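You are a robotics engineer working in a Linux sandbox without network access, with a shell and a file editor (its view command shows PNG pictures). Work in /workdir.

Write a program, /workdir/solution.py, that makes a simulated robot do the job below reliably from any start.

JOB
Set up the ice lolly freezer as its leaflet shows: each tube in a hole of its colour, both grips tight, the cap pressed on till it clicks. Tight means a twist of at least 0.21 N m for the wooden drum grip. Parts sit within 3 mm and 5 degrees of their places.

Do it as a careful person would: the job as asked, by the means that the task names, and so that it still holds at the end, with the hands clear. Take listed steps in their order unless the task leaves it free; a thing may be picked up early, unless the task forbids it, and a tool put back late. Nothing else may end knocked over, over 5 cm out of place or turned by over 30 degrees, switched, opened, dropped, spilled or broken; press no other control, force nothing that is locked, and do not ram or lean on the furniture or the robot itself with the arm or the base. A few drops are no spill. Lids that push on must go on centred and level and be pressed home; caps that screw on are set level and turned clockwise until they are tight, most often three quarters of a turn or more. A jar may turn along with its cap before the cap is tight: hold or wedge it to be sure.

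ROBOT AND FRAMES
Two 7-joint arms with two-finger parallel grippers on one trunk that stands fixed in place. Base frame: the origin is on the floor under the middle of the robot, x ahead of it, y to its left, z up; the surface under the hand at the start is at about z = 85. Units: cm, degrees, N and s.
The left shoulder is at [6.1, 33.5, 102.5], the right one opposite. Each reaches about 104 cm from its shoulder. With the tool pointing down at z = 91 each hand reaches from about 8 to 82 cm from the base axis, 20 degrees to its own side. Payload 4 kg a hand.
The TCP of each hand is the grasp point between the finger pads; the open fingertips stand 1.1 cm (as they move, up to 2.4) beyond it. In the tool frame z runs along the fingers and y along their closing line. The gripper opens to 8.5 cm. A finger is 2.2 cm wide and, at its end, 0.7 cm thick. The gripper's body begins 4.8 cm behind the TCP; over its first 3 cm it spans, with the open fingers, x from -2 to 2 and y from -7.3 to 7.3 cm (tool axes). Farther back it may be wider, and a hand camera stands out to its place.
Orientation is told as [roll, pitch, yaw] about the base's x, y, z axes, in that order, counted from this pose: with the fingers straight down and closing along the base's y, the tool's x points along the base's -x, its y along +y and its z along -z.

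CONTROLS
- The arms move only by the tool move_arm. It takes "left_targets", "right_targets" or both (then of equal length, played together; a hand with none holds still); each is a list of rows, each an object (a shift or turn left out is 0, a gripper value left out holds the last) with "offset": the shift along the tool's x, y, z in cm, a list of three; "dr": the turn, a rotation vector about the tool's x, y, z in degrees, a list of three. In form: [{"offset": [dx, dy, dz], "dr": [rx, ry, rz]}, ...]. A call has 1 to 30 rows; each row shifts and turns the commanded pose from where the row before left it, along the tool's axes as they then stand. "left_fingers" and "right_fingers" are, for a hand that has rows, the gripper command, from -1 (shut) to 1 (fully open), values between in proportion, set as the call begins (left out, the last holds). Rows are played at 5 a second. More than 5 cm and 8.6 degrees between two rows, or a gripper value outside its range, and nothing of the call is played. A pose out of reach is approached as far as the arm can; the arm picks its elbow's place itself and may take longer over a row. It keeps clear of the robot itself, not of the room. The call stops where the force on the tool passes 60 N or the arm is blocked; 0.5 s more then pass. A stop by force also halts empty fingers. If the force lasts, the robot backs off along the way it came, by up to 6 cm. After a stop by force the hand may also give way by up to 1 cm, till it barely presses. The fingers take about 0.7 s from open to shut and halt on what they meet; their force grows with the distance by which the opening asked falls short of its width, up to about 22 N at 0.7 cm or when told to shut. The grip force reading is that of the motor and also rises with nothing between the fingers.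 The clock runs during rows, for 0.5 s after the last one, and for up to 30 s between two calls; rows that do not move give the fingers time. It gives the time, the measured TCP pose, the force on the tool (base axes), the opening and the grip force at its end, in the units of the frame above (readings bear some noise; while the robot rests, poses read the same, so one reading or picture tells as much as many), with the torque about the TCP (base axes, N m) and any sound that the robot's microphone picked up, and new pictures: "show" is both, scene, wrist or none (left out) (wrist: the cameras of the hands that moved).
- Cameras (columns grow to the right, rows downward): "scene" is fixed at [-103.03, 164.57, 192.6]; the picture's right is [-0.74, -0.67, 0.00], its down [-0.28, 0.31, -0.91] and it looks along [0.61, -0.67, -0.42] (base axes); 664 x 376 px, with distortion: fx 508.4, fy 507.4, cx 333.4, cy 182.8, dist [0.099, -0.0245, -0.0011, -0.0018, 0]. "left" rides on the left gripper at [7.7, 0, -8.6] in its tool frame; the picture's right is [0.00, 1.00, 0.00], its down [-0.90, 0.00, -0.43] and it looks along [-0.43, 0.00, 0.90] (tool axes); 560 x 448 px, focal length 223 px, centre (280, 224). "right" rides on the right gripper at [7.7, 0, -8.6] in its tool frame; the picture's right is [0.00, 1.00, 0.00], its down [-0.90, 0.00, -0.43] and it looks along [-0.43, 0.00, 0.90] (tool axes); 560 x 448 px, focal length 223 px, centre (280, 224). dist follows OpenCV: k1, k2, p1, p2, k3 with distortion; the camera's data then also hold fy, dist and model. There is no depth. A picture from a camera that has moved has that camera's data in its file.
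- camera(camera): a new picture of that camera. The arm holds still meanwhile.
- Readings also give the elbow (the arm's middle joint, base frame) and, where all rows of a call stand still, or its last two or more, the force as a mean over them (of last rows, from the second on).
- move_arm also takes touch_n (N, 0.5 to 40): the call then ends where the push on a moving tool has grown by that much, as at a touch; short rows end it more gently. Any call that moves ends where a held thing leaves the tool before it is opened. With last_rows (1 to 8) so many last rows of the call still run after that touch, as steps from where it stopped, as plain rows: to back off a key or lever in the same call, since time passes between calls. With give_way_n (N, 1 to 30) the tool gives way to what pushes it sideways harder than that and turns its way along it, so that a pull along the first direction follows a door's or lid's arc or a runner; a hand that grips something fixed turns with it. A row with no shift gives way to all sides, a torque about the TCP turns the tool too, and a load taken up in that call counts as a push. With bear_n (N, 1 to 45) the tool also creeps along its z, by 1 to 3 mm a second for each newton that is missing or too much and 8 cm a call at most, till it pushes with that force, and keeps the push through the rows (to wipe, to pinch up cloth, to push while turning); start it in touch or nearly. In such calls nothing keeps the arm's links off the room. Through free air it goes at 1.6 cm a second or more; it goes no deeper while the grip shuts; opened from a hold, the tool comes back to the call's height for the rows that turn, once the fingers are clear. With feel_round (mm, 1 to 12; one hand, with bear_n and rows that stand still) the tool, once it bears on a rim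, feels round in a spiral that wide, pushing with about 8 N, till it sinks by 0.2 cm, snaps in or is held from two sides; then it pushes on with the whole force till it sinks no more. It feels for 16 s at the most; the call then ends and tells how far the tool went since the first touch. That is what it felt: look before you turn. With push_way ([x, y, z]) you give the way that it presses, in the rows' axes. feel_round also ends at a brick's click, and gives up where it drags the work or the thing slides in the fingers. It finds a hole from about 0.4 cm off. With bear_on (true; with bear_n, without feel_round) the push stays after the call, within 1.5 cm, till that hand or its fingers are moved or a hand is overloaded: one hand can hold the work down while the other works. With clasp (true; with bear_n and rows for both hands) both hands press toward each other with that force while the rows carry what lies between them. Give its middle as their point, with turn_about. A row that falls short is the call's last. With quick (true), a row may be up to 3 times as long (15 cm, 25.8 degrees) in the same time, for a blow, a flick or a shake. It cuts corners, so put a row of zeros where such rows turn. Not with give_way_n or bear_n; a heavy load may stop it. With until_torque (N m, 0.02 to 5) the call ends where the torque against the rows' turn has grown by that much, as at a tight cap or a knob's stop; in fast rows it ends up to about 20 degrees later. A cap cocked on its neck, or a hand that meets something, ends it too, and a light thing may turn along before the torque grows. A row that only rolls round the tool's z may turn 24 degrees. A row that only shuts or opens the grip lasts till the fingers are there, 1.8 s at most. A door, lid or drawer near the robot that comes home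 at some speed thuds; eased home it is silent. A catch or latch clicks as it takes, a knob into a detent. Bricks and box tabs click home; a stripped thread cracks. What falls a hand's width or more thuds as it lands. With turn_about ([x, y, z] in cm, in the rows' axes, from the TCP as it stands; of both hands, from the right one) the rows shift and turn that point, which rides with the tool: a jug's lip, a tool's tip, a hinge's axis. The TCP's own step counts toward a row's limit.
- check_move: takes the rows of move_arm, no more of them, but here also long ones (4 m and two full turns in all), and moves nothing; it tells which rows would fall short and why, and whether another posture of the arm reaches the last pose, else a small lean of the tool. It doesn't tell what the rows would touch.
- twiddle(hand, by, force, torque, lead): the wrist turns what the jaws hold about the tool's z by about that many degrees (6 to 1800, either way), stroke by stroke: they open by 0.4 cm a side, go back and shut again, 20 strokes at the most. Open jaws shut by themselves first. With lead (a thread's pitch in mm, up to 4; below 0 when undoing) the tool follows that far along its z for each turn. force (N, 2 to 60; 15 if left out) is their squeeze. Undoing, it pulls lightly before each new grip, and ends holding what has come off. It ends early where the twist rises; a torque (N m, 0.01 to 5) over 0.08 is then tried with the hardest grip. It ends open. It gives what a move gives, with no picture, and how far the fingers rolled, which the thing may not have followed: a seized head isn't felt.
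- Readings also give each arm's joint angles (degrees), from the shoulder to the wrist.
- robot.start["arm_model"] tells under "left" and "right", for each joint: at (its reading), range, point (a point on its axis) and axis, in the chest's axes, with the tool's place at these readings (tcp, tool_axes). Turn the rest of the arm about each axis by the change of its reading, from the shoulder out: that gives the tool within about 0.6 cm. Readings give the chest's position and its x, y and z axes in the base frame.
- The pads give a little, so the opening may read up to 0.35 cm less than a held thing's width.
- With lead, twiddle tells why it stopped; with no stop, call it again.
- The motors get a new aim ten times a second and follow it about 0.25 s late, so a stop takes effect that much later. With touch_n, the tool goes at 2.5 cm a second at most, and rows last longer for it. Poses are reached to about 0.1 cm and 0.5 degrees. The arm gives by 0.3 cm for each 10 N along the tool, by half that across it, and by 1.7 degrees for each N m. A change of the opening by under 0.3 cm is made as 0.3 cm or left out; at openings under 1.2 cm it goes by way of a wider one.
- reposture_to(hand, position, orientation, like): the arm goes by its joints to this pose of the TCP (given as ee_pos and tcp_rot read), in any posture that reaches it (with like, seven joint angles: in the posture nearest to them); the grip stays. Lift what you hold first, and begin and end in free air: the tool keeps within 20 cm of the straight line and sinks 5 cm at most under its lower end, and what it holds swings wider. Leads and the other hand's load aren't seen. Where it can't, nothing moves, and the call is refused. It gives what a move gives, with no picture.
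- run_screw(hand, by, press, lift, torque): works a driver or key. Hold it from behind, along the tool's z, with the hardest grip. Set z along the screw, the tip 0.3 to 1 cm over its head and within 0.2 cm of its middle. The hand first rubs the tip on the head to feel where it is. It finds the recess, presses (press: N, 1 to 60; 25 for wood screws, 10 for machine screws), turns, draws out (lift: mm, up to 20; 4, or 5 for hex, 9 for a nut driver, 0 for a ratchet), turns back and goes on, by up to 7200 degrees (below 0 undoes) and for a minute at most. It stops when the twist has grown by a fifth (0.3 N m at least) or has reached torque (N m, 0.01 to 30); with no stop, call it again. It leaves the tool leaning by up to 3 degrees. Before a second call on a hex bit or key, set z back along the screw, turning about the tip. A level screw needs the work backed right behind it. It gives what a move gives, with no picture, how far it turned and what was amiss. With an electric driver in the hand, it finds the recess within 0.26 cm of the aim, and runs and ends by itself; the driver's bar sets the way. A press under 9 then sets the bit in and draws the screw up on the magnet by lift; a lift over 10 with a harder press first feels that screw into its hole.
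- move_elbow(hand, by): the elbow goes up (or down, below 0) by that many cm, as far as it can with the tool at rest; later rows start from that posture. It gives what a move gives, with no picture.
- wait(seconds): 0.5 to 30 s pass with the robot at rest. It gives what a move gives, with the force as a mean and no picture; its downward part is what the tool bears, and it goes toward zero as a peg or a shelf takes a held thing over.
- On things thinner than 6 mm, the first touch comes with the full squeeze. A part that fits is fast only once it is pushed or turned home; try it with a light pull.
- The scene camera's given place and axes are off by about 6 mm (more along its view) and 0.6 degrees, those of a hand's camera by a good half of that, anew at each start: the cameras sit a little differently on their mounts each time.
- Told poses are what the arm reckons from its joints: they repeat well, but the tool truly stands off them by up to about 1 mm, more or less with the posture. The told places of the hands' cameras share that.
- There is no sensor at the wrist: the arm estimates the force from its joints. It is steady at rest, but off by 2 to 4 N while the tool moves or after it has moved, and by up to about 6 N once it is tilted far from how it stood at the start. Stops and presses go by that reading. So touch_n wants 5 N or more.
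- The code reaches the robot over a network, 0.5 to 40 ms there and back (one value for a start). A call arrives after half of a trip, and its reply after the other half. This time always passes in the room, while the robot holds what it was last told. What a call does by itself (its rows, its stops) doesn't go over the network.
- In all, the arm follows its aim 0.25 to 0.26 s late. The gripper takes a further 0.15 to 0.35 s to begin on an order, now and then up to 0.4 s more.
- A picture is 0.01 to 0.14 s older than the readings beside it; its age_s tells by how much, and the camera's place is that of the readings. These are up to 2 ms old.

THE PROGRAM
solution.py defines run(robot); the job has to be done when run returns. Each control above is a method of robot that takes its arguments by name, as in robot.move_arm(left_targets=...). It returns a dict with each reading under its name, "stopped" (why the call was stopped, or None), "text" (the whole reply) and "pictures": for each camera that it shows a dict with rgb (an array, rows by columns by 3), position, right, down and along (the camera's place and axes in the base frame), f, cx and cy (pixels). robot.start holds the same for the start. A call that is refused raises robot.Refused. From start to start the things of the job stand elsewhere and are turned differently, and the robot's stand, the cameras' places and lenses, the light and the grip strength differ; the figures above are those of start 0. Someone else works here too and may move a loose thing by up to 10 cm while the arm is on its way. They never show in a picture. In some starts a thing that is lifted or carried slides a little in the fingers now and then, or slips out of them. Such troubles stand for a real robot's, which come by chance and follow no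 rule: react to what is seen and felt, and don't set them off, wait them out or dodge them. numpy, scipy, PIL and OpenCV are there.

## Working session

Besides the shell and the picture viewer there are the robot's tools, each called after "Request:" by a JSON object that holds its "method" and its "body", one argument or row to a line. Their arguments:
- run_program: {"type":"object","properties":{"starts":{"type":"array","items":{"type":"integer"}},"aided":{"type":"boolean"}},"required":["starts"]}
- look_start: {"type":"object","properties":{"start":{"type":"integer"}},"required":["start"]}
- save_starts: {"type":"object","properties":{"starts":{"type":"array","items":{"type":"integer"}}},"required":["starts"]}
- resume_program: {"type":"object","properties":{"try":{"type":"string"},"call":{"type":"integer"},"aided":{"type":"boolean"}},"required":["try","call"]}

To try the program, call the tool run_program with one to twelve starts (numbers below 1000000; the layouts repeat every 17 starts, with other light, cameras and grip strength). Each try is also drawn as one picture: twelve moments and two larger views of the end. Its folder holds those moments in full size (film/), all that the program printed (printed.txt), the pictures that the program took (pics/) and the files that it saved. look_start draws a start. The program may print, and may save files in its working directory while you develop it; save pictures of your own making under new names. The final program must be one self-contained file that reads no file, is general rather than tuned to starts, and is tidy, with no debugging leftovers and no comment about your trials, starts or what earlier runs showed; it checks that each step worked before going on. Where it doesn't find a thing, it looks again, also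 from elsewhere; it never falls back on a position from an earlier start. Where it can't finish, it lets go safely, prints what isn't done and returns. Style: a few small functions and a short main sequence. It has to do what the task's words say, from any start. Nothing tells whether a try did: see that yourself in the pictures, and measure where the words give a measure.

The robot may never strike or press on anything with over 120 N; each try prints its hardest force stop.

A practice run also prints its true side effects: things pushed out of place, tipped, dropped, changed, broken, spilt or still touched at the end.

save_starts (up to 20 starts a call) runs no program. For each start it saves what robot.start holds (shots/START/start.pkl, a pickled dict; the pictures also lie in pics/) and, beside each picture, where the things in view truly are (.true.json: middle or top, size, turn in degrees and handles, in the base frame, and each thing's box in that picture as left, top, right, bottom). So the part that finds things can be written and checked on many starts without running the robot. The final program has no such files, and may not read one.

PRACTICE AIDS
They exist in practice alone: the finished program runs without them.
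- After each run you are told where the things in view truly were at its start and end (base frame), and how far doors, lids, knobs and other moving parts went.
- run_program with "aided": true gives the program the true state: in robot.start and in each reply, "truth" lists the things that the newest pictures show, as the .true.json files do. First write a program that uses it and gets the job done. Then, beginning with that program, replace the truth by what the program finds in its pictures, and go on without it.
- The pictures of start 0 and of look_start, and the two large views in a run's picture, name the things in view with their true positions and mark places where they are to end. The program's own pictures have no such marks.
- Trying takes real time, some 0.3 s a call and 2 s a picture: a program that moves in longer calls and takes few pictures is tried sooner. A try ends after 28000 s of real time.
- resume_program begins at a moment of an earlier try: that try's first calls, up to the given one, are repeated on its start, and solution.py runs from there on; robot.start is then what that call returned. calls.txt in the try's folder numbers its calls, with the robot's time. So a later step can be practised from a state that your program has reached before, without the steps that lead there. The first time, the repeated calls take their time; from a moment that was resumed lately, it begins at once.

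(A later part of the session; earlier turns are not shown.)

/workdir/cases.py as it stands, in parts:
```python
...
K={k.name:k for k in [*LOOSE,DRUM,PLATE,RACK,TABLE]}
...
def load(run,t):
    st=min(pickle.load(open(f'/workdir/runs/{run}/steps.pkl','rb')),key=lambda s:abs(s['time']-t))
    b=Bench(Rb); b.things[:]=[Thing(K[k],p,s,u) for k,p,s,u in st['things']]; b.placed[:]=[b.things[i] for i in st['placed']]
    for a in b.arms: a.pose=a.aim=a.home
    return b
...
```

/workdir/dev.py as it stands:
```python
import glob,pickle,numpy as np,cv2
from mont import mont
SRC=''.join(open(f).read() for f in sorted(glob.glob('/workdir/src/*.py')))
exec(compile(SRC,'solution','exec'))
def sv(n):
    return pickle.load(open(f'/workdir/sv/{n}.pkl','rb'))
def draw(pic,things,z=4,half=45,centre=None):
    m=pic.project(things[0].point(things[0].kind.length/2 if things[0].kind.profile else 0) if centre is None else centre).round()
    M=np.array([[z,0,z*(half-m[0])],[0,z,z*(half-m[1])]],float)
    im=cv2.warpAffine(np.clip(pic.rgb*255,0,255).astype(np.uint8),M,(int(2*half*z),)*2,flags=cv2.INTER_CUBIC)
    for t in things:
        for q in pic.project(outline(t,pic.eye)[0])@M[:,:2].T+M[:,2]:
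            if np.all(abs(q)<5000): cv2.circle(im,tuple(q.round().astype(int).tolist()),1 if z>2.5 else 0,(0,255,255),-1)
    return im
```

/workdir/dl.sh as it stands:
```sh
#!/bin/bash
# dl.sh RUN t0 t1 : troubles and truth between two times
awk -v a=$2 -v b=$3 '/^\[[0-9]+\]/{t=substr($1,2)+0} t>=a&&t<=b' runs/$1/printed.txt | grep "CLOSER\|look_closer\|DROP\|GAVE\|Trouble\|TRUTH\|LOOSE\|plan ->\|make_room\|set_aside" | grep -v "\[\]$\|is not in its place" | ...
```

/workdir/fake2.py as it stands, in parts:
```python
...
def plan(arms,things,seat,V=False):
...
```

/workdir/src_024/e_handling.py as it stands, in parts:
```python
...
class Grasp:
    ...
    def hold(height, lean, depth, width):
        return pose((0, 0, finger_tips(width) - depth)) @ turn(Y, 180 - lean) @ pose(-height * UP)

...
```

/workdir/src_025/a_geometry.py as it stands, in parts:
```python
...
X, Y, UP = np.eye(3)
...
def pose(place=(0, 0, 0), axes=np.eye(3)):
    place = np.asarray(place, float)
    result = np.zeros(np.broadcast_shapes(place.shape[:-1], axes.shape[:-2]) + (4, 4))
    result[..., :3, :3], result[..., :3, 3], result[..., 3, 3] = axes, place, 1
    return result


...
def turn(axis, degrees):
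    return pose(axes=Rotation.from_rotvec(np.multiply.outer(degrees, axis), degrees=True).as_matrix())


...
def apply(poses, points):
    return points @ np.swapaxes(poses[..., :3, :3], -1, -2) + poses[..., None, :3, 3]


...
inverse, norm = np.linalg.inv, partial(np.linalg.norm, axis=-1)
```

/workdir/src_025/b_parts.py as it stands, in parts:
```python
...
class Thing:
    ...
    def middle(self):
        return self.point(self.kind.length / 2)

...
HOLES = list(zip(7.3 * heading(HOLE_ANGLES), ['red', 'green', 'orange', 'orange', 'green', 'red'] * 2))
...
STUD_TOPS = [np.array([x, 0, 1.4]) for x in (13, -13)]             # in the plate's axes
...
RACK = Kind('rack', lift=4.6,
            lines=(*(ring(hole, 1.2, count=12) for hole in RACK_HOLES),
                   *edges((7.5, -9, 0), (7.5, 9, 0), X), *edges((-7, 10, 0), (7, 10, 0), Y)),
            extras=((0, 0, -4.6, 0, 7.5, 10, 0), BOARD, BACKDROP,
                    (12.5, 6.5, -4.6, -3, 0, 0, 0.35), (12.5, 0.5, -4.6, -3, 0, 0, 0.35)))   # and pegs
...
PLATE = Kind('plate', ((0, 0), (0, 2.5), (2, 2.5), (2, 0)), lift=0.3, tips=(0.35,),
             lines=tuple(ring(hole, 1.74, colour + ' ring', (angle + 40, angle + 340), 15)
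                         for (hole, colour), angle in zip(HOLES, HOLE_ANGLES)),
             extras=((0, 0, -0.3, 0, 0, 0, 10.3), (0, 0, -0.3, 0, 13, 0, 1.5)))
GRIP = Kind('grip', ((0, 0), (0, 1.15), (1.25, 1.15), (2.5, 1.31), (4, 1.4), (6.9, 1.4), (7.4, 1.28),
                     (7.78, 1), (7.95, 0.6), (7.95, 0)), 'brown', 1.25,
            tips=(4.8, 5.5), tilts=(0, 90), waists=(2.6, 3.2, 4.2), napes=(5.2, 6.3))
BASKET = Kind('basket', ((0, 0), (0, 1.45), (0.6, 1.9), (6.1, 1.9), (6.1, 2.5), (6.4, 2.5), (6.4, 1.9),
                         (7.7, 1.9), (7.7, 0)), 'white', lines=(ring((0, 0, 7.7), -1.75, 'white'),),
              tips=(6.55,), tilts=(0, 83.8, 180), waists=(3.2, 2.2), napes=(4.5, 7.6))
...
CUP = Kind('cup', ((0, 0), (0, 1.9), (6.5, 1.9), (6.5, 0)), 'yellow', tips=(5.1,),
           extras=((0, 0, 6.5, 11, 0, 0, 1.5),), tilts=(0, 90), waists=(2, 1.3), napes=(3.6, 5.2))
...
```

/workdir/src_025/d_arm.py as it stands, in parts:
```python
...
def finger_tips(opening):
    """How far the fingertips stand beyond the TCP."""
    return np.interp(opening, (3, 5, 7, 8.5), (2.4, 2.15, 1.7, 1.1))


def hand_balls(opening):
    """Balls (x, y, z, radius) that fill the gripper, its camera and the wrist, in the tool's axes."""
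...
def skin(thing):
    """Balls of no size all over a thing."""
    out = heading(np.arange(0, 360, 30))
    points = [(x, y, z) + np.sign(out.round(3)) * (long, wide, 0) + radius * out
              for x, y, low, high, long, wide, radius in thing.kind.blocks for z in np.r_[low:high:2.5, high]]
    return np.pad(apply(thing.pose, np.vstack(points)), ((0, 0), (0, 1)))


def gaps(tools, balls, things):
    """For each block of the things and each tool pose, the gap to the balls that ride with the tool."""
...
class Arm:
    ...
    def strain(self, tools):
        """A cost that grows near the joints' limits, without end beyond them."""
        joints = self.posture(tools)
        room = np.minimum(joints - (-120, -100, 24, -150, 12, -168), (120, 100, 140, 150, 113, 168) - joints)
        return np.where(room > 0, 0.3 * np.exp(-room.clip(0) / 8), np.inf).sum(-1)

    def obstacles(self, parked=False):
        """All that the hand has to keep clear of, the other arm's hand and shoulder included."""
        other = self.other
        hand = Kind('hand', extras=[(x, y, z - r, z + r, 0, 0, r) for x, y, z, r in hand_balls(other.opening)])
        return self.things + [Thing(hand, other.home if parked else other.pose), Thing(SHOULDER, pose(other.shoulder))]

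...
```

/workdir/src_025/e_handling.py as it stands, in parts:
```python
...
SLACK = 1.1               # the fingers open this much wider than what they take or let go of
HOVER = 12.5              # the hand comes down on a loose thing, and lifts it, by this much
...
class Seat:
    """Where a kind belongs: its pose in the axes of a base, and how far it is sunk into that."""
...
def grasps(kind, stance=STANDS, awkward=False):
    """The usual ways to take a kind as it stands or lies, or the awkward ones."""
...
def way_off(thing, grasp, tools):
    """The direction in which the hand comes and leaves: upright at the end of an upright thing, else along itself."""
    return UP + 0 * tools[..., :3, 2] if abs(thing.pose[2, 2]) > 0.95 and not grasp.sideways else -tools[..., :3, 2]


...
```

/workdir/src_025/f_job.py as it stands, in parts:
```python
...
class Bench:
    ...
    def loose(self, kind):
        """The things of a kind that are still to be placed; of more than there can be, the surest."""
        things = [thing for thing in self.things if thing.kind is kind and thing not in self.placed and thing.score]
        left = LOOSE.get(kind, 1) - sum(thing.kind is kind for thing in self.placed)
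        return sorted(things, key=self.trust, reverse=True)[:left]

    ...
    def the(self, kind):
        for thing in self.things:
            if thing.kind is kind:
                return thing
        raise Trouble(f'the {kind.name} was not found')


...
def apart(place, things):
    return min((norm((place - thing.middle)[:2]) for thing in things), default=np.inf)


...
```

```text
                                                                                                                                                                                                                                                                                                                                                                                                                                                                                                                                                                                                                                                                                                                                                                                                                                                                                                                                                                                                                                                                                                                                                                                                                                                                                                                                                                                                                                                                                                                                                                                                                                                                                                                                                                                                                                                                                                                                                                                                                                                                                       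                                                                                                                                                                                                                                                                                                                                                                                                                                                                                                 
END 2222.4

start 111: the program ran to its end; ended at 4280 s after 2003 calls; force stops 0; side effects: none; picture: runs/025_start111/film.png
truly, at the start (base frame, cm): ice lolly drum middle [34.9, 28.0, 92.9], turned -90.0 degrees; tube plate middle [40.5, 56.0, 86.9], turned -90.0 degrees; red lolly tube middle [23.0, 7.5, 91.3], turned -90.0 degrees; green lolly tube middle [37.6, -1.9, 91.3], turned -90.0 degrees; orange lolly tube middle [33.0, 7.5, 91.3], turned -90.0 degrees; orange lolly tube middle [33.0, 2.5, 91.3], turned -90.0 degrees; green lolly tube middle [28.0, 2.5, 91.3], turned -90.0 degrees; red lolly tube middle [46.0, -11.0, 91.3], turned -167.0 degrees; red lolly tube middle [47.4, -4.2, 91.3], turned -20.0 degrees; green lolly tube middle [28.0, -2.5, 91.3], turned -90.0 degrees; orange lolly tube middle [38.9, 2.8, 91.3], turned 159.0 degrees; orange lolly tube middle [38.7, -17.5, 86.3], turned -16.0 degrees; green lolly tube middle [28.0, -7.5, 91.3], turned -90.0 degrees; red lolly tube middle [27.5, -13.2, 90.5], turned -61.0 degrees; salt basket middle [20.7, 66.8, 89.6], turned -95.0 degrees; yellow stick cup middle [41.0, -7.0, 91.3], turned -90.0 degrees
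truly, at the end (base frame, cm): ice lolly drum middle [34.9, 28.0, 92.9], turned -90.0 degrees; tube plate middle [35.6, 28.0, 99.4], turned 90.0 degrees; red lolly tube middle [37.4, 21.1, 95.6], turned -163.0 degrees; green lolly tube middle [30.6, 22.9, 95.6], turned -46.0 degrees; orange lolly tube middle [42.7, 29.7, 95.6], turned -61.0 degrees; orange lolly tube middle [42.5, 26.0, 95.6], turned -142.0 degrees; green lolly tube middle [30.5, 33.2, 95.6], turned 110.0 degrees; red lolly tube middle [33.8, 21.0, 95.6], turned -129.0 degrees; red lolly tube middle [33.8, 35.1, 95.6], turned 64.0 degrees; green lolly tube middle [40.9, 33.2, 95.6], turned -20.0 degrees; orange lolly tube middle [38.1, 5.3, 89.7], turned -20.0 degrees; orange lolly tube middle [28.6, 29.9, 95.6], turned -72.0 degrees; green lolly tube middle [40.6, 22.8, 95.6], turned -178.0 degrees; red lolly tube middle [37.4, 34.9, 95.6], turned -48.0 degrees; salt basket middle [35.4, 28.1, 98.4], turned -137.0 degrees; yellow stick cup middle [26.7, 19.3, 95.7], turned 163.0 degrees
                                                                                                                                                                                                                                                                                                                                                                                                                                                                                                                                                                                                                                                                                                                                                                                                                                                                                                                                                                                                                                                                                                                                                                                                                                                                                                                                                                            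                                                                                                                                                                                                                                                                                                                                                                                                                                                                                                                                                                                                                                                                                                                                                                                                                                                                                                                                                                                                                                                                                                                                                                                                            
END 4279.6

start 112: the program ran to its end; ended at 5481 s after 2658 calls; force stops 1, the hardest at 70 N; side effects: none; picture: runs/025_start112/film.png
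truly, at the start (base frame, cm): ice lolly drum middle [34.9, 18.0, 92.9], turned -90.0 degrees; tube plate middle [40.5, 46.0, 86.9], turned -90.0 degrees; red lolly tube middle [23.4, -27.5, 86.3], turned -169.0 degrees; green lolly tube middle [28.0, -2.5, 91.3], turned -90.0 degrees; orange lolly tube middle [46.8, -12.5, 91.3], turned -88.0 degrees; orange lolly tube middle [49.6, -17.7, 91.3], turned -66.0 degrees; green lolly tube middle [28.0, -7.5, 91.3], turned -90.0 degrees; red lolly tube middle [36.8, -7.4, 91.3], turned 100.0 degrees; red lolly tube middle [23.0, -12.5, 91.3], turned -90.0 degrees; green lolly tube middle [28.0, -12.5, 91.3], turned -90.0 degrees; orange lolly tube middle [33.0, -12.5, 91.3], turned -90.0 degrees; orange lolly tube middle [33.0, -17.5, 91.3], turned -90.0 degrees; green lolly tube middle [37.5, -21.8, 91.3], turned -87.0 degrees; red lolly tube middle [23.0, -17.5, 91.3], turned -90.0 degrees; salt basket middle [25.8, 53.7, 89.6], turned 19.0 degrees; yellow stick cup middle [41.0, -17.0, 91.3], turned -90.0 degrees
truly, at the end (base frame, cm): ice lolly drum middle [35.0, 18.0, 92.9], turned -90.0 degrees; tube plate middle [35.6, 17.9, 99.4], turned 90.0 degrees; red lolly tube middle [23.4, -27.5, 86.3], turned -169.0 degrees; green lolly tube middle [44.1, 35.9, 91.3], turned 71.0 degrees; orange lolly tube middle [42.6, 19.7, 95.6], turned -109.0 degrees; orange lolly tube middle [28.6, 20.0, 95.6], turned -91.0 degrees; green lolly tube middle [30.5, 23.1, 95.6], turned 66.0 degrees; red lolly tube middle [37.7, 12.5, 99.7], turned 84.0 degrees; red lolly tube middle [37.5, 24.9, 95.6], turned -91.0 degrees; green lolly tube middle [40.8, 23.1, 95.6], turned 5.0 degrees; orange lolly tube middle [28.5, 16.0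, 95.6], turned 105.0 degrees; orange lolly tube middle [42.6, 16.0, 95.6], turned -80.0 degrees; green lolly tube middle [30.5, 12.8, 95.6], turned -161.0 degrees; red lolly tube middle [33.7, 25.0, 95.6], turned 24.0 degrees; salt basket middle [35.5, 18.1, 98.4], turned 118.0 degrees; yellow stick cup middle [26.8, 9.2, 95.7], turned 179.0 degrees
                                                                                                                                                                                                                                                                                                                                                                                                                                                                                                                                                                                                                                                                                                                                                                                                                                                                                                                                                                                                                                                                                                                                                                                                                                                                                                                                                                                                                                                                                                                                                                                                                                                                                                                                                                                                                                                                                                                                                                                                                                                                                                                               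                                                                                                                                                                                                                                                                                                                                                                                                                                                         
END 5480.5

start 116: the program ran to its end; ended at 5669 s after 2575 calls; force stops 0; side effects: none; picture: runs/025_start116/film.png
truly, at the start (base frame, cm): ice lolly drum middle [46.7, 14.8, 92.9], turned -178.0 degrees; tube plate middle [50.5, 46.0, 86.9], turned -90.0 degrees; red lolly tube middle [33.0, -2.5, 91.3], turned -90.0 degrees; green lolly tube middle [38.0, -2.5, 91.3], turned -90.0 degrees; orange lolly tube middle [43.0, -2.5, 91.3], turned -90.0 degrees; orange lolly tube middle [48.2, -11.6, 91.3], turned -123.0 degrees; green lolly tube middle [38.0, -7.5, 91.3], turned -90.0 degrees; red lolly tube middle [33.0, -7.5, 91.3], turned -90.0 degrees; red lolly tube middle [33.0, -12.5, 91.3], turned -90.0 degrees; green lolly tube middle [38.0, -12.5, 91.3], turned -90.0 degrees; orange lolly tube middle [56.9, -14.8, 91.3], turned -149.0 degrees; orange lolly tube middle [44.3, -27.5, 86.3], turned 177.0 degrees; green lolly tube middle [38.0, -17.5, 91.3], turned -90.0 degrees; red lolly tube middle [49.7, -23.2, 90.5], turned 13.0 degrees; salt basket middle [34.9, 52.7, 89.6], turned 39.0 degrees; yellow stick cup middle [51.0, -17.0, 91.3], turned -90.0 degrees
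truly, at the end (base frame, cm): ice lolly drum middle [46.7, 14.8, 92.9], turned -178.0 degrees; tube plate middle [46.7, 14.1, 99.4], turned -178.0 degrees; red lolly tube middle [39.8, 12.1, 95.6], turned 42.0 degrees; green lolly tube middle [41.6, 8.9, 95.6], turned 18.0 degrees; orange lolly tube middle [52.1, 1.9, 87.1], turned 91.0 degrees; orange lolly tube middle [45.0, 7.1, 95.6], turned -64.0 degrees; green lolly tube middle [41.4, 19.1, 95.6], turned 77.0 degrees; red lolly tube middle [53.8, 12.5, 95.6], turned -113.0 degrees; red lolly tube middle [53.7, 16.3, 95.6], turned -170.0 degrees; green lolly tube middle [52.0, 9.2, 95.6], turned 72.0 degrees; orange lolly tube middle [48.8, 7.0, 95.6], turned -160.0 degrees; orange lolly tube middle [48.4, 21.1, 95.6], turned 46.0 degrees; red lolly tube middle [39.7, 15.7, 95.6], turned 18.0 degrees; salt basket middle [46.8, 14.0, 98.4], turned 138.0 degrees; yellow stick cup middle [63.8, 6.9, 86.9], turned 177.0 degrees; wooden drum grip middle [59.7, 14.6, 102.5], turned 88.0 degrees
                                                                                                                                                                                                                                                                                                                                                                                                                                                                                                                                                                                                                                                                                                                                                                                                                                                                                                                                                                                                                                                                                                                                                                                                                                                                                                                                                                                      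                                                                                                                                                                                                                                                                                                                                                                                                                                                                                                                                                                                                                                                                                                                                                                                                                                                                                                                                                                                                                                                                                                                                                                                                  
END 5669.4

start 117: the program ran to its end; ended at 5451 s after 2502 calls; force stops 0; side effects: none; picture: runs/025_start117/film.png
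truly, at the start (base frame, cm): ice lolly drum middle [44.9, 23.0, 92.9], turned -90.0 degrees; tube plate middle [50.5, 51.0, 86.9], turned -90.0 degrees; red lolly tube middle [48.6, 4.0, 91.3], turned -80.0 degrees; green lolly tube middle [38.0, 2.5, 91.3], turned -90.0 degrees; orange lolly tube middle [43.0, 2.5, 91.3], turned -90.0 degrees; orange lolly tube middle [43.0, -2.5, 91.3], turned -90.0 degrees; green lolly tube middle [38.0, -2.5, 91.3], turned -90.0 degrees; red lolly tube middle [50.4, -7.9, 91.3], turned -52.0 degrees; red lolly tube middle [43.9, -18.2, 90.5], turned -37.0 degrees; green lolly tube middle [38.0, -7.5, 91.3], turned -90.0 degrees; orange lolly tube middle [57.0, -14.3, 91.3], turned 138.0 degrees; orange lolly tube middle [43.0, -12.5, 91.3], turned -90.0 degrees; green lolly tube middle [38.0, -12.5, 91.3], turned -90.0 degrees; red lolly tube middle [37.2, -18.3, 90.5], turned 90.0 degrees; salt basket middle [33.7, 55.0, 89.6], turned -90.0 degrees; yellow stick cup middle [49.3, -15.3, 91.3], turned 91.0 degrees
truly, at the end (base frame, cm): ice lolly drum middle [44.9, 23.0, 92.9], turned -90.0 degrees; tube plate middle [45.6, 23.0, 99.4], turned 90.0 degrees; red lolly tube middle [43.7, 15.9, 95.6], turned -108.0 degrees; green lolly tube middle [50.8, 28.2, 95.6], turned 149.0 degrees; orange lolly tube middle [52.5, 21.1, 95.6], turned -169.0 degrees; orange lolly tube middle [38.7, 21.0, 95.6], turned -98.0 degrees; green lolly tube middle [40.4, 28.2, 95.6], turned 95.0 degrees; red lolly tube middle [47.4, 16.0, 95.6], turned -130.0 degrees; red lolly tube middle [43.6, 29.9, 95.6], turned 23.0 degrees; green lolly tube middle [49.6, 23.1, 99.9], turned -170.0 degrees; orange lolly tube middle [52.7, 24.7, 95.6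], turned 113.0 degrees; orange lolly tube middle [38.4, 24.9, 95.6], turned -150.0 degrees; green lolly tube middle [40.5, 17.7, 95.6], turned 47.0 degrees; red lolly tube middle [47.5, 29.9, 95.6], turned 142.0 degrees; salt basket middle [75.0, 63.6, 87.2], turned 67.0 degrees; yellow stick cup middle [36.6, 14.2, 95.7], turned -63.0 degrees
                                                                                                                                                                                                                                                                                                                                                                                                                                                                                                                                                                                                                                                                                                                                                                                                                                                                                                                                                                                                                                                                                                                                                                                                                                                                                                                                                                                                                                                                                                                                                                                                                                                                                                                                                                                                                                                                                                                                                                                                                                                                                                                                     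                                                                                                                                                                                                                                                                                                                                                                                                                                                   
END 5450.6

start 118: the program ran to its end; ended at 2975 s after 1453 calls; force stops 0; side effects: none; picture: runs/025_start118/film.png
truly, at the start (base frame, cm): ice lolly drum middle [34.9, 28.0, 92.9], turned -90.0 degrees; tube plate middle [40.3, 59.5, 86.9], turned -86.0 degrees; red lolly tube middle [21.7, -13.2, 90.5], turned 140.0 degrees; green lolly tube middle [28.0, 7.5, 91.3], turned -90.0 degrees; orange lolly tube middle [33.0, 7.5, 91.3], turned -90.0 degrees; orange lolly tube middle [33.0, 2.5, 91.3], turned -90.0 degrees; green lolly tube middle [28.0, 2.5, 91.3], turned -90.0 degrees; red lolly tube middle [47.2, -9.1, 91.3], turned 139.0 degrees; red lolly tube middle [38.4, 6.4, 91.3], turned 35.0 degrees; green lolly tube middle [28.0, -2.5, 91.3], turned -90.0 degrees; orange lolly tube middle [50.0, -2.1, 91.3], turned 38.0 degrees; orange lolly tube middle [33.0, -7.5, 91.3], turned -90.0 degrees; green lolly tube middle [38.9, -0.9, 91.3], turned 152.0 degrees; red lolly tube middle [23.0, -7.5, 91.3], turned -90.0 degrees; salt basket middle [24.8, 64.2, 89.6], turned -78.0 degrees; yellow stick cup middle [40.8, -11.6, 91.3], turned -51.0 degrees
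truly, at the end (base frame, cm): ice lolly drum middle [34.9, 28.0, 92.9], turned -90.0 degrees; tube plate middle [35.6, 28.0, 99.4], turned 90.0 degrees; red lolly tube middle [37.5, 21.1, 95.6], turned 47.0 degrees; green lolly tube middle [30.6, 33.2, 95.6], turned 83.0 degrees; orange lolly tube middle [42.7, 29.9, 95.6], turned 112.0 degrees; orange lolly tube middle [28.6, 30.0, 95.6], turned 117.0 degrees; green lolly tube middle [40.7, 33.2, 95.6], turned 98.0 degrees; red lolly tube middle [37.6, 34.9, 95.6], turned 178.0 degrees; red lolly tube middle [33.8, 21.0, 95.6], turned -135.0 degrees; green lolly tube middle [40.6, 22.8, 95.6], turned -156.0 degrees; orange lolly tube middle [28.4, 26.1, 95.6], turned 41.0 degrees; orange lolly tube middle [42.7, 26.0, 95.6], turned -57.0 degrees; green lolly tube middle [30.5, 23.0, 95.6], turned 143.0 degrees; red lolly tube middle [33.8, 35.1, 95.6], turned 85.0 degrees; salt basket middle [35.6, 28.0, 98.4], turned -78.0 degrees; yellow stick cup middle [26.7, 19.2, 95.7], turned -140.0 degrees
                                                                                                                                                                                                                                                                                                                                                                                                                                                                                                                                                                                                                                                                                                                                                                                                                                                                                                                                                                                                                                                                                                                                                                                                                                                                                                                                                                                 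                                                                                                                                                                                                                                                                                                                                                                                                                                                                                                                                                                                                                                                                                                                                                                                                                                                                                                                                                                                                                                                                                                                                                                                                       
END 2975.3
```

```bash
cd /workdir; for d in runs/025_*; do echo "== $d drops $(grep -c DROP $d/printed.txt) left $(grep -c 'has left' $d/printed.txt)"; awk '/DROP/{d=$0} /TRUTH/&&!/\[\]$/{t=$0} /LOOSE/&&!/\[\]$/{l=$0} /GAVE UP set|GAVE UP [a-z]/{print "   " t; print "   " l; print "   " $0; t=""; l=""}' $d/printed.txt | sed "s/np.float64//g; s/  */ /g" | cut -c1-150 | grep -v "^ *$"; grep -A12 Traceback $d/printed.txt | head -14; done; grep "Not done" runs/025_start90/printed.txt | cut -c1-100
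```

```text
== runs/025_start108 drops 7 left 7
 [1077] TRUTH right [((28.1, 40.2, 89.6), 0)]
 [1077] LOOSE right ['basket [28.09 40.19 89.65] ax[0. 0. 1.] s0.62']
 [2163] GAVE UP set_part cap
 [4620] TRUTH right [((35.8, 5.1, 99.7), 89)]
 [4620] LOOSE right ['orange tube [35.82 5.48 99.63] ax[-0.92 0.38 0.03] s0.43']
 [4653] GAVE UP set_part orange tube
== runs/025_start109 drops 7 left 8
 [3424] TRUTH right [((34.7, -28.7, 86.3), 87)]
 [3424] LOOSE right ['green tube [ 34.77 -28.67 86.39] ax[-0. -1. 0.04] s0.67']
 [3471] GAVE UP set_part green tube
 [5352] TRUTH right [((37.1, -27.5, 86.3), 87)]
 [5352] LOOSE right ['orange tube [ 37.06 -27.42 86.37] ax[ 0.06 -1. 0.05] s0.59']
 [5386] GAVE UP set_part orange tube
 [6411] TRUTH right [((53.5, -1.3, 86.9), 90)]
 [6411] LOOSE right ['cup [53.51 -3.29 87.02] ax[ 0. 1. -0.04] s0.66']
 [6459] GAVE UP set_part cup
== runs/025_start110 drops 6 left 6
 [967] TRUTH right [((13.3, 54.6, 2.3), 84)]
 [435] LOOSE right ['grip [53.19 -7.26 87.27] ax[1. 0.01 0.05] s0.54', 'grip [ 50.32 -13.57 87.23] ax[-1. -0.05 -0.01] s0.47']
 [967] GAVE UP set_part basket
== runs/025_start111 drops 7 left 7
 [3908] TRUTH right [((38.1, 5.3, 89.7), 52)]
 [3908] LOOSE right ['orange tube [38.03 5.49 89.84] ax[-0.79 -0.06 0.61] s0.46']
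 [3947] GAVE UP set_part orange tube
== runs/025_start112 drops 7 left 9
 [2376] TRUTH right [((23.4, -27.5, 86.3), 87), ((37.7, 12.8, 99.7), 89)]
 [2376] LOOSE right ['red tube [ 23.32 -27.49 86.42] ax[-0.01 -1. 0.03] s0.60', 'red tube [37.64 12.82 99.71] ax[ 0.98 0.17 -0.01] s0.51']
 [2422] GAVE UP set_part red tube
 [3502] TRUTH right [((23.4, -27.5, 86.3), 87), ((37.7, 12.8, 99.7), 89)]
 [3502] LOOSE right ['red tube [ 23.29 -27.46 86.39] ax[ 0. -1. 0.04] s0.62', 'red tube [37.63 12.79 99.83] ax[0.99 0.16 0.02] s0.50']
 [3517] GAVE UP set_part red tube
 [4810] GAVE UP set_part green tube
== runs/025_start116 drops 7 left 9
 [4553] TRUTH right [((52.1, 2.6, 87.1), 87)]
 [4553] LOOSE right ['orange tube [51.93 2.02 87.23] ax[1. 0.01 0.02] s0.29']
 [4598] GAVE UP set_part orange tube
 [5620] TRUTH right [((63.8, 6.9, 86.9), 90)]
 [5620] LOOSE right ['cup [63.66 4.71 86.99] ax[ 0.06 1. -0.03] s0.65']
 [5666] GAVE UP set_part cup
== runs/025_start117 drops 6 left 6
 [2474] TRUTH right [((75.0, 63.6, 87.2), 84)]
 [2212] LOOSE right ['basket [ 23.68 -20.16 87.29] ax[0.05 0.99 0.09] s0.27']
 [2510] GAVE UP set_part basket
 [2633] TRUTH right [((62.9, 3.5, 86.8), 81)]
 [2633] LOOSE right ['red tube [62.83 3.5 86.8 ] ax[-0.58 0.81 0.14] s0.58']
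 [4085] GAVE UP set_part green tube
== runs/025_start118 drops 7 left 7
== runs/025_start90 drops 3 left 3
 [1251] TRUTH right [((30.7, 51.6, 88.1), 84)]
 [1484] LOOSE right ['cap [32.84 32.97 86.64] ax[ 0. 0. -1.] s0.69']
 [1592] GAVE UP set_part cap
 [1592] GAVE UP set_part red tube
 [1592] GAVE UP set_part red tube
 [1592] GAVE UP set_part red tube
 [1592] GAVE UP set_part red tube
 [1592] GAVE UP set_part green tube
 [1592] GAVE UP set_part green tube
 [1592] GAVE UP set_part green tube
 [1592] GAVE UP set_part green tube
 [1592] GAVE UP set_part orange tube
 [1592] GAVE UP set_part orange tube
 [1592] GAVE UP set_part orange tube
 [1592] GAVE UP set_part orange tube
 [1592] GAVE UP sight holder
== runs/025_start97 drops 7 left 7
 [3915] TRUTH right [((35.6, -3.1, 87.1), 87)]
 [3662] LOOSE right ['orange tube [ 28.83 -16.01 90.21] ax[ 0.77 0.05 -0.64] s0.25']
 [3956] GAVE UP set_part orange tube
Not done: finding the holder, the cup
```

```bash
cd /workdir && ./dl.sh 025_start109 1700 3480 150 | grep -v "TRUTH\|LOOSE\|CLOSER\|look_closer" | head -50; echo; ./dl.sh 025_start112 900 2430 150 | grep -v "TRUTH\|LOOSE\|CLOSER\|look_closer" | head -40
```

```text
[1756] plan -> left cap [30.22 43.16 86.64] ax[0. 0. 1.] s0.75 lean 0.0 foot [-0. 0. 2.64] p0 spin -30 (0.3s)
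[1838] plan -> left red tube [ 23.03 -12.43 91.3 ] ax[0. 0. 1.] s0.51 lean 0.0 foot [-0. 0. 11.4] p0 spin 90 (0.3s)
[1855] DROP red tube [ 25.84 -9.87 115.19]
!the red tube has left the fingers
[1952] plan -> right red tube [ 23.1 -17.34 91.3 ] ax[0. 0. 1.] s0.51 lean 0.0 foot [-0. 0. 11.4] p0 spin -30 (2.2s)
[2018] plan -> left red tube [23.01 -7.42 91.3 ] ax[0. 0. 1.] s0.52 lean 0.0 foot [-0. 0. 11.4] p0 spin 45 (2.0s)
[2063] plan -> left red tube [23.01 -2.42 91.3 ] ax[0. 0. 1.] s0.48 lean -10.0 foot [ 1.68 0. 11.44] p0 spin 0 (1.6s)
[2098] plan -> right red tube [ 25.39 -18.02 91.36] ax[ 0.04 -1. 0.01] s0.62 lean 60.0 foot [-8.96 0. 6.78] p0 spin 180 (2.2s)
!the red tube has left the fingers
[2221] plan -> right red tube [ 28.16 -32.2 86.38] ax[-0.78 -0.63 0.04] s0.73 lean -90.0 foot [5.5 0. 1.35] p1 spin 0 (0.8s)
[2271] plan -> left red tube [ 37.94 0.05 118.18] ax[-0. 0.68 0.73] s0.00 lean 30.0 foot [-4.99 0. 10.55] p0 spin 105 (0.3s)
[2311] plan -> left green tube [28.02 -2.42 91.3 ] ax[0. 0. 1.] s0.53 lean 0.0 foot [-0. 0. 11.4] p0 spin 90 (0.7s)
[2335] DROP green tube [ 41.12 12.55 114.69]
!the green tube has left the fingers
[2349] plan -> left green tube [28.02 -7.43 91.3 ] ax[0. 0. 1.] s0.55 lean 0.0 foot [-0. 0. 11.4] p0 spin 0 (0.5s)
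[2391] plan -> left green tube [ 41.82 -19.51 91.3 ] ax[0. 0. 1.] s0.71 lean 10.0 foot [-1.68 0. 11.44] p0 spin 135 (0.6s)
[2426] plan -> None (2.6s)
[2426] plan -> None (1.7s)
[2426] make_room 
!the next part is not in sight and in reach
[2529] plan -> None (3.0s)
[2529] plan -> None (1.8s)
[2529] make_room 
!the next part is not in sight and in reach
[2667] plan -> None (3.2s)
[2667] plan -> None (1.9s)
[2667] make_room 
!the next part is not in sight and in reach
[2806] plan -> None (3.4s)
[2806] plan -> None (2.0s)
[2806] make_room 
!the next part is not in sight and in reach
[2995] plan -> None (3.4s)
[2995] plan -> None (1.9s)
[2995] make_room 
!the next part is not in sight and in reach
[3161] plan -> None (3.6s)
[3161] plan -> None (2.1s)
[3161] make_room 
!the next part is not in sight and in reach
[3286] plan -> None (3.6s)
[3286] plan -> None (2.0s)
[3286] make_room 
!the next part is not in sight and in reach
[3424] plan -> None (3.3s)
[3424] plan -> None (1.9s)
[3424] make_room 
!the next part is not in sight and in reach
[3471] GAVE UP set_part green tube
[3471] plan -> left orange tube [33.01 -7.43 91.3 ] ax[0. 0. 1.] s0.46 lean 0.0 foot [-0. 0. 11.4] p0 spin 90 (2.0s)

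[917] DROP basket [ 26.65 53.11 113.37]
!the basket has left the fingers
[1017] plan -> left basket [27.67 52.14 89.65] ax[0. 0. 1.] s0.63 lean 0.0 foot [-0. 0. 8.85] p0 spin -30 (0.2s)
[1098] plan -> left cap [24.38 38.61 86.64] ax[0. 0. 1.] s0.78 lean -10.0 foot [0.2 0. 2.8] p0 spin -165 (0.3s)
[1115] DROP cap [ 24.78 38.72 102.77]
!the cap has left the fingers
[1216] plan -> left cap [25.19 38.66 86.64] ax[0. 0. 1.] s0.79 lean -10.0 foot [0.2 0. 2.8] p0 spin -165 (0.4s)
[1298] plan -> left red tube [36.74 -7.38 91.3 ] ax[0. 0. 1.] s0.63 lean 0.0 foot [-0. 0. 11.4] p0 spin 30 (0.6s)
[1320] DROP red tube [ 32.93 9.4 117.32]
!the red tube has left the fingers
[1419] plan -> None (0.6s)
[1419] plan -> None (0.2s)
[1419] make_room 
[1419] plan -> right green tube [ 27.95 -12.49 91.3 ] ax[0. 0. 1.] s0.57 lean 0.0 foot [-0. 0. 11.4] p0 spin 0 (0.4s)
[1484] plan -> None (0.6s)
[1484] plan -> None (0.2s)
[1484] make_room 
[1484] plan -> right green tube [27.95 -7.48 91.3 ] ax[0. 0. 1.] s0.53 lean 0.0 foot [-0. 0. 11.4] p0 spin -90 (0.3s)
[1500] DROP green tube [ 28.16 -7.66 103.44]
!the green tube has left the fingers
[1615] plan -> None (0.6s)
[1615] plan -> None (0.3s)
[1615] make_room 
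[1615] plan -> right green tube [27.9 -7.5 91.3] ax[0. 0. 1.] s0.53 lean 0.0 foot [-0. 0. 11.4] p0 spin 90 (0.4s)
[1678] plan -> None (0.7s)
[1678] plan -> None (0.3s)
[1678] make_room 
!the next part is not in sight and in reach
[1789] plan -> None (0.6s)
[1789] plan -> None (0.2s)
[1789] make_room 
!the next part is not in sight and in reach
[1968] plan -> None (0.6s)
[1968] plan -> None (0.3s)
[1968] make_room 
!the next part is not in sight and in reach
[2121] plan -> None (0.7s)
[2121] plan -> None (0.3s)
[2121] make_room 
!the next part is not in sight and in reach
```

```bash
cd /workdir && ./dl.sh 025_start90 1200 1600 190 | uniq | head -30; echo; ./dl.sh 025_start108 1080 2170 150 | grep -v "TRUTH\|CLOSER\|look_closer" | head -50
```

```text
[1212] look_closer ['basket [ 51.64 -28.28 92.55] ax[ 1. -0.01 0.08] s0.34']
[1251] CLOSER [ 51.64 -28.28] ['orange tube [ 51.32 -25.17 86.3 ] ax[-1. 0.08 -0.03] s0.33', 'orange tube [ 53.95 -32.24 87. ] ax[ 1. -0. 0.06] s0.31'] pics [128, 129, 130]
[1251] TRUTH right [((30.7, 51.6, 88.1), 84)]
[1251] LOOSE right ['basket [30.76 51.47 88.14] ax[-0. 0.99 0.12] s0.76']
[1251] plan -> right basket [30.76 51.47 88.14] ax[-0. 0.99 0.12] s0.76 lean 120.0 foot [-2.77 0. 0.01] p1 spin 180 (0.7s)
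[1304] plan -> left basket [ 37.96 0.05 118.01] ax[0.01 0.88 0.48] s0.00 lean 0.0 foot [-0. 0. 8.85] p0 spin 60 (0.1s)
[1356] plan -> left cap [23.72 40.01 86.64] ax[0. 0. 1.] s0.80 lean -10.0 foot [0.2 0. 2.8] p0 spin -165 (0.3s)
[1382] DROP cap [ 30.61 34.63 112.7 ]
!the cap has left the fingers
[1423] LOOSE left ['cap [32.84 32.97 86.64] ax[ 0. 0. -1.] s0.69']
[1484] LOOSE right ['cap [32.84 32.97 86.64] ax[ 0. 0. -1.] s0.69']
[1484] plan -> left cap [32.84 32.97 86.64] ax[ 0. 0. -1.] s0.69 lean 160.0 foot [-0.13 0. 1.33] p1 spin 60 (0.5s)
[1545] plan -> right cap [ 37.92 0.09 118.34] ax[ 0. -0.98 0.17] s0.00 lean 0.0 foot [-0. 0. 2.64] p0 spin -90 (0.1s)
!the cap is not where it was
[1562] plan -> right cap [ 37.97 0.19 118.24] ax[-0.01 -0.98 0.21] s0.00 lean 0.0 foot [-0. 0. 2.64] p0 spin -90 (0.1s)
!the fingers did not shut on the cap
[1577] plan -> right cap [ 38.06 0.25 118.39] ax[-0. -1. -0.] s0.00 lean 0.0 foot [-0. 0. 2.64] p0 spin -90 (0.2s)
!the cap is not where it was
[1582] set_aside cap
!the cap cannot be put down
[1592] set_aside cap
!the cap cannot be put down
[1592] set_aside cap
!the cap cannot be put down
[1592] set_aside cap
!the cap cannot be put down
[1592] set_aside cap
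!the cap cannot be put down
[1592] set_aside cap
!the cap cannot be put down

[1153] plan -> left cap [28.64 30. 86.64] ax[0. 0. 1.] s0.77 lean 0.0 foot [-0. 0. 2.64] p0 spin 45 (0.4s)
[1174] DROP cap [ 35.53 22.63 111.19]
!the cap has left the fingers
[1274] plan -> None (0.0s)
[1274] plan -> None (0.0s)
[1274] make_room 
!the next part is not in sight and in reach
[1415] plan -> None (0.0s)
[1415] plan -> None (0.0s)
[1415] make_room 
!the next part is not in sight and in reach
[1560] plan -> None (0.0s)
[1560] plan -> None (0.0s)
[1560] make_room 
!the next part is not in sight and in reach
[1698] plan -> None (0.0s)
[1698] plan -> None (0.0s)
[1698] make_room 
!the next part is not in sight and in reach
[1841] plan -> None (0.0s)
[1841] plan -> None (0.0s)
[1841] make_room 
!the next part is not in sight and in reach
[1978] plan -> None (0.0s)
[1978] plan -> None (0.0s)
[1978] make_room 
!the next part is not in sight and in reach
[2119] plan -> None (0.0s)
[2119] plan -> None (0.0s)
[2119] make_room 
!the next part is not in sight and in reach
[2163] GAVE UP set_part cap
[2163] plan -> right red tube [ 42.79 -33. 90.5 ] ax[0. 0. 1.] s0.65 lean 0.0 foot [-0. 0. 11.4] p0 spin -45 (0.5s)
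```

```bash
cd /workdir && cat > why.py <<'EOF'
from cases import *
np.set_printoptions(precision=2)
def seat_for(b,k,n=None):
    plate=b.the(PLATE)
    return {GRIP:Seat(k,plate,pose(STUD_TOPS[0]-0.9*UP),0.9),BASKET:Seat(k,plate,pose(-4.1*UP),6.1),CUP:Seat(k,plate,pose(b.mark-2.25*UP),2.25)}.get(k) or Seat(k,plate,pose([h for h,c in HOLES if c==k.colour and apart(apply(plate.pose,h[None])[0],b.placed)>1][0]-8.4*UP),8.4)
def load2(run,t):
    b=load(run,t); b.mark=min(pickle.load(open(f'/workdir/runs/{run}/steps.pkl','rb')),key=lambda s:abs(s['time']-t))['mark']; return b
def why(b,th):
    k=th.kind; R=[]
    for arm in b.arms:
        ob=[o for o in arm.obstacles() if o is not th]; names=[t.kind.name+(str(i) if t.kind is RACK else '') for t in ob for i,_ in enumerate(t.kind.blocks)]
        for g in grasps(k,th.stance)+grasps(k,th.stance,True):
            tools=th.pose@turn(UP,np.arange(0,360,180 if th.lying else 15))@inverse(g.hold)
            path=pose(np.multiply.outer((0,0.12,0.25,0.45,0.7,1),HOVER*way_off(th,g,tools)))@tools
            st=arm.strain(path).max(0); ok=np.isfinite(st)
            if not ok.any() or g.drag: continue
            gp=gaps(path[:,ok],hand_balls(g.width+SLACK),ob).min(1); j=gp.min(0).argmax()
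            out=gaps(path[2:,ok][:,j],skin(Thing(k,g.hold)),ob).min(1)
            pads=inverse(g.hold)@np.r_[0,0,finger_tips(g.width)-0.5,1]
            R.append((gp[:,j].min(),f"{arm.side[0]} h{pads[2]:.1f} lean{np.degrees(np.arccos(-g.hold[2,2])):.0f} tilt{np.degrees(np.arccos(-tools[ok][j,2,2])):.0f} gap {gp[:,j].min():.2f} {names[gp[:,j].argmin()]} out {out.min():.2f} {names[out.argmin()]}"))
    for r in sorted(R)[::-1][:3]: print('     ',r[1])
if __name__=='__main__':
  for s,t,name in [('108',4653,'orange tube'),('109',6459,'cup'),('111',3947,'orange tube'),('112',2422,'red tube'),('112',4810,'green tube'),('116',4598,'orange tube'),('116',5666,'cup'),('117',4085,'green tube')]:
    b=load2('025_start'+s,t); k=K[name]; print('==',s,name,'rack',b.the(RACK).middle)
    for th in b.loose(k):
        print('  ',th.middle,th.pose[:3,2],round(th.score,2),'near:',[(o.kind.name,o.middle.round(1).tolist(),round(o.score,2)) for o in b.things[1:] if o is not th and o not in b.placed and norm(o.middle-th.middle)<9]); why(b,th)
        print('      plan',[bool(plan(b.arms,[(th,grasps(k,th.stance,a))],seat_for(b,k))) for a in (False,True)])
EOF
export OMP_NUM_THREADS=1; python why.py
```

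```text
== 108 orange tube rack [ 33.04 -19.73  90.4 ]
   [35.82  5.48 99.63] [-0.92  0.38  0.03] 0.43 near: []
      r h10.2 lean90 tilt30 gap -0.23 plate out -0.05 red tube
      r h10.2 lean90 tilt30 gap -0.23 plate out -0.05 red tube
      l h10.2 lean90 tilt30 gap -0.23 plate out -0.05 red tube
      plan [False, False]
== 109 cup rack [28.01 -9.92 90.4 ]
   [53.51 -3.29 87.02] [ 0.    1.   -0.04] 0.66 near: []
      r h1.2 lean120 tilt31 gap -0.05 rack1 out 2.28 rack1
      r h1.2 lean120 tilt31 gap -0.05 rack1 out 2.28 rack1
      r h1.2 lean120 tilt31 gap -0.05 rack1 out 2.28 rack1
      plan [False, False]
== 111 orange tube rack [27.89  0.17 90.4 ]
   [38.03  5.49 89.84] [-0.79 -0.06  0.61] 0.46 near: []
      r h10.0 lean30 tilt23 gap 1.38 rack0 out 1.37 rack3
      r h10.0 lean30 tilt23 gap 1.38 rack0 out 1.37 rack3
      l h10.0 lean30 tilt23 gap 1.38 rack0 out 1.37 rack3
      plan [True, True]
== 112 red tube rack [27.95 -9.96 90.4 ]
   [ 23.32 -27.49  86.42] [-0.01 -1.    0.03] 0.6 near: []
      r h5.6 lean75 tilt20 gap 0.52 table out 2.57 rack1
      r h5.6 lean75 tilt20 gap 0.52 table out 2.57 rack1
      r h5.6 lean75 tilt20 gap 0.52 table out 2.57 rack1
      plan [False, False]
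   [ 22.97 -17.49  91.3 ] [0. 0. 1.] 0.52 near: [('red tube', [23.0, -12.5, 91.3], np.float64(0.49))]
      r h10.0 lean30 tilt30 gap 3.19 red tube out 0.00 rack0
      r h10.0 lean30 tilt30 gap 3.19 red tube out 0.00 rack0
      r h9.8 lean20 tilt20 gap 3.11 red tube out 0.00 rack0
      plan [False, False]
   [37.64 12.82 99.71] [ 0.98  0.17 -0.01] 0.51 near: []
      r h2.4 lean120 tilt29 gap 0.39 plate out 1.83 cap
      r h2.4 lean120 tilt29 gap 0.39 plate out 1.83 cap
      l h2.4 lean120 tilt29 gap 0.39 plate out 1.83 cap
      plan [False, False]
   [ 22.96 -12.48  91.3 ] [0. 0. 1.] 0.49 near: [('rack', [28.0, -10.0, 90.4], np.float64(0.62)), ('red tube', [23.0, -17.5, 91.3], np.float64(0.52))]
      r h10.0 lean30 tilt30 gap 3.18 red tube out 0.00 rack0
      l h10.0 lean30 tilt30 gap 3.18 red tube out 0.00 rack0
      r h10.0 lean30 tilt30 gap 3.18 red tube out 0.00 rack0
      plan [False, False]
== 112 green tube rack [27.96 -9.96 90.4 ]
   [ 37.5 -21.8  91.3] [0. 0. 1.] 0.61 near: [('cup', [41.0, -17.0, 89.0], np.float64(0.54)), ('orange tube', [33.0, -17.5, 91.3], np.float64(0.49))]
      r h10.0 lean30 tilt30 gap 2.51 cup out 1.68 rack0
      r h10.0 lean30 tilt30 gap 2.51 cup out 1.68 rack0
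      r h9.8 lean20 tilt20 gap 2.47 cup out 1.68 rack0
      plan [True, True]
   [32.95 -7.43 91.3 ] [0. 0. 1.] 0.52 near: [('rack', [28.0, -10.0, 90.4], np.float64(0.66)), ('green tube', [32.9, -2.5, 91.3], np.float64(0.51)), ('orange tube', [28.2, -12.5, 91.3], np.float64(0.26))]
      r h9.7 lean10 tilt10 gap 2.71 green tube out 0.00 rack0
      l h9.7 lean10 tilt10 gap 2.71 green tube out 0.00 rack0
      r h9.5 lean0 tilt0 gap 2.68 green tube out 0.00 rack0
      plan [True, False]
   [32.9  -2.47 91.3 ] [0. 0. 1.] 0.51 near: [('green tube', [32.9, -7.4, 91.3], np.float64(0.52))]
      r h9.7 lean10 tilt10 gap 2.90 green tube out 0.00 rack0
      l h9.7 lean10 tilt10 gap 2.90 green tube out 0.00 rack0
      r h9.5 lean0 tilt0 gap 2.87 green tube out 0.00 rack0
      plan [True, False]
== 116 orange tube rack [ 38.06 -10.04  90.4 ]
   [51.93  2.02 87.23] [1.   0.01 0.02] 0.29 near: []
      r h5.6 lean75 tilt20 gap -0.86 drum out 0.41 drum
      r h5.6 lean75 tilt20 gap -0.86 drum out 0.41 drum
      r h5.6 lean75 tilt20 gap -0.86 drum out 0.41 drum
      plan [False, False]
== 116 cup rack [ 38.05 -10.03  90.4 ]
   [63.66  4.71 86.99] [ 0.06  1.   -0.03] 0.65 near: []
      r h1.2 lean120 tilt32 gap -0.06 rack1 out 2.31 drum
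      r h1.2 lean120 tilt32 gap -0.06 rack1 out 2.31 drum
      r h1.2 lean120 tilt32 gap -0.06 rack1 out 2.31 drum
      plan [False, False]
== 117 green tube rack [37.98 -5.01 90.4 ]
   [ 48.44  18.56 104.1 ] [0. 0. 1.] 0.7 near: []
      l h10.0 lean30 tilt30 gap 6.99 grip out 0.89 red tube
      l h10.0 lean30 tilt30 gap 6.99 grip out 0.89 red tube
      l h9.8 lean20 tilt20 gap 6.87 grip out 0.89 red tube
      plan [False, False]
   [38.    2.48 91.3 ] [0. 0. 1.] 0.58 near: [('rack', [38.0, -5.0, 90.4], np.float64(0.67)), ('green tube', [38.0, -2.5, 91.3], np.float64(0.57)), ('orange tube', [44.7, -0.8, 91.3], np.float64(0.28))]
      r h9.5 lean0 tilt0 gap 2.88 green tube out 0.00 rack0
      l h9.5 lean0 tilt0 gap 2.88 green tube out 0.00 rack0
      r h9.7 lean10 tilt10 gap 2.87 grip out 0.00 rack0
      plan [False, False]
   [37.97 -2.52 91.3 ] [0. 0. 1.] 0.57 near: [('rack', [38.0, -5.0, 90.4], np.float64(0.67)), ('green tube', [38.0, 2.5, 91.3], np.float64(0.58)), ('orange tube', [33.0, -7.5, 91.3], np.float64(0.48)), ('orange tube', [44.7, -0.8, 91.3], np.float64(0.28))]
      r h9.7 lean10 tilt10 gap 2.77 orange tube out 0.00 rack0
      l h9.7 lean10 tilt10 gap 2.77 orange tube out 0.00 rack0
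      r h9.7 lean10 tilt10 gap 2.77 orange tube out 0.00 rack0
      plan [False, False]
   [ 37.97 -12.52  91.3 ] [0. 0. 1.] 0.55 near: [('rack', [38.0, -5.0, 90.4], np.float64(0.67)), ('orange tube', [33.0, -7.5, 91.3], np.float64(0.48))]
      r h10.0 lean30 tilt30 gap 4.57 rack0 out 0.00 rack0
      r h10.0 lean30 tilt30 gap 4.57 rack0 out 0.00 rack0
      r h9.8 lean20 tilt20 gap 4.55 rack0 out 0.00 rack0
      plan [False, False]/workdir/why.py:20: RuntimeWarning: invalid value encountered in arccos
  R.append((gp[:,j].min(),f"{arm.side[0]} h{pads[2]:.1f} lean{np.degrees(np.arccos(-g.hold[2,2])):.0f} tilt{np.degrees(np.arccos(-tools[ok][j,2,2])):.0f} gap {gp[:,j].min():.2f} {names[gp[:,j].argmin()]} out {out.min():.2f} {names[out.argmin()]}"))
```

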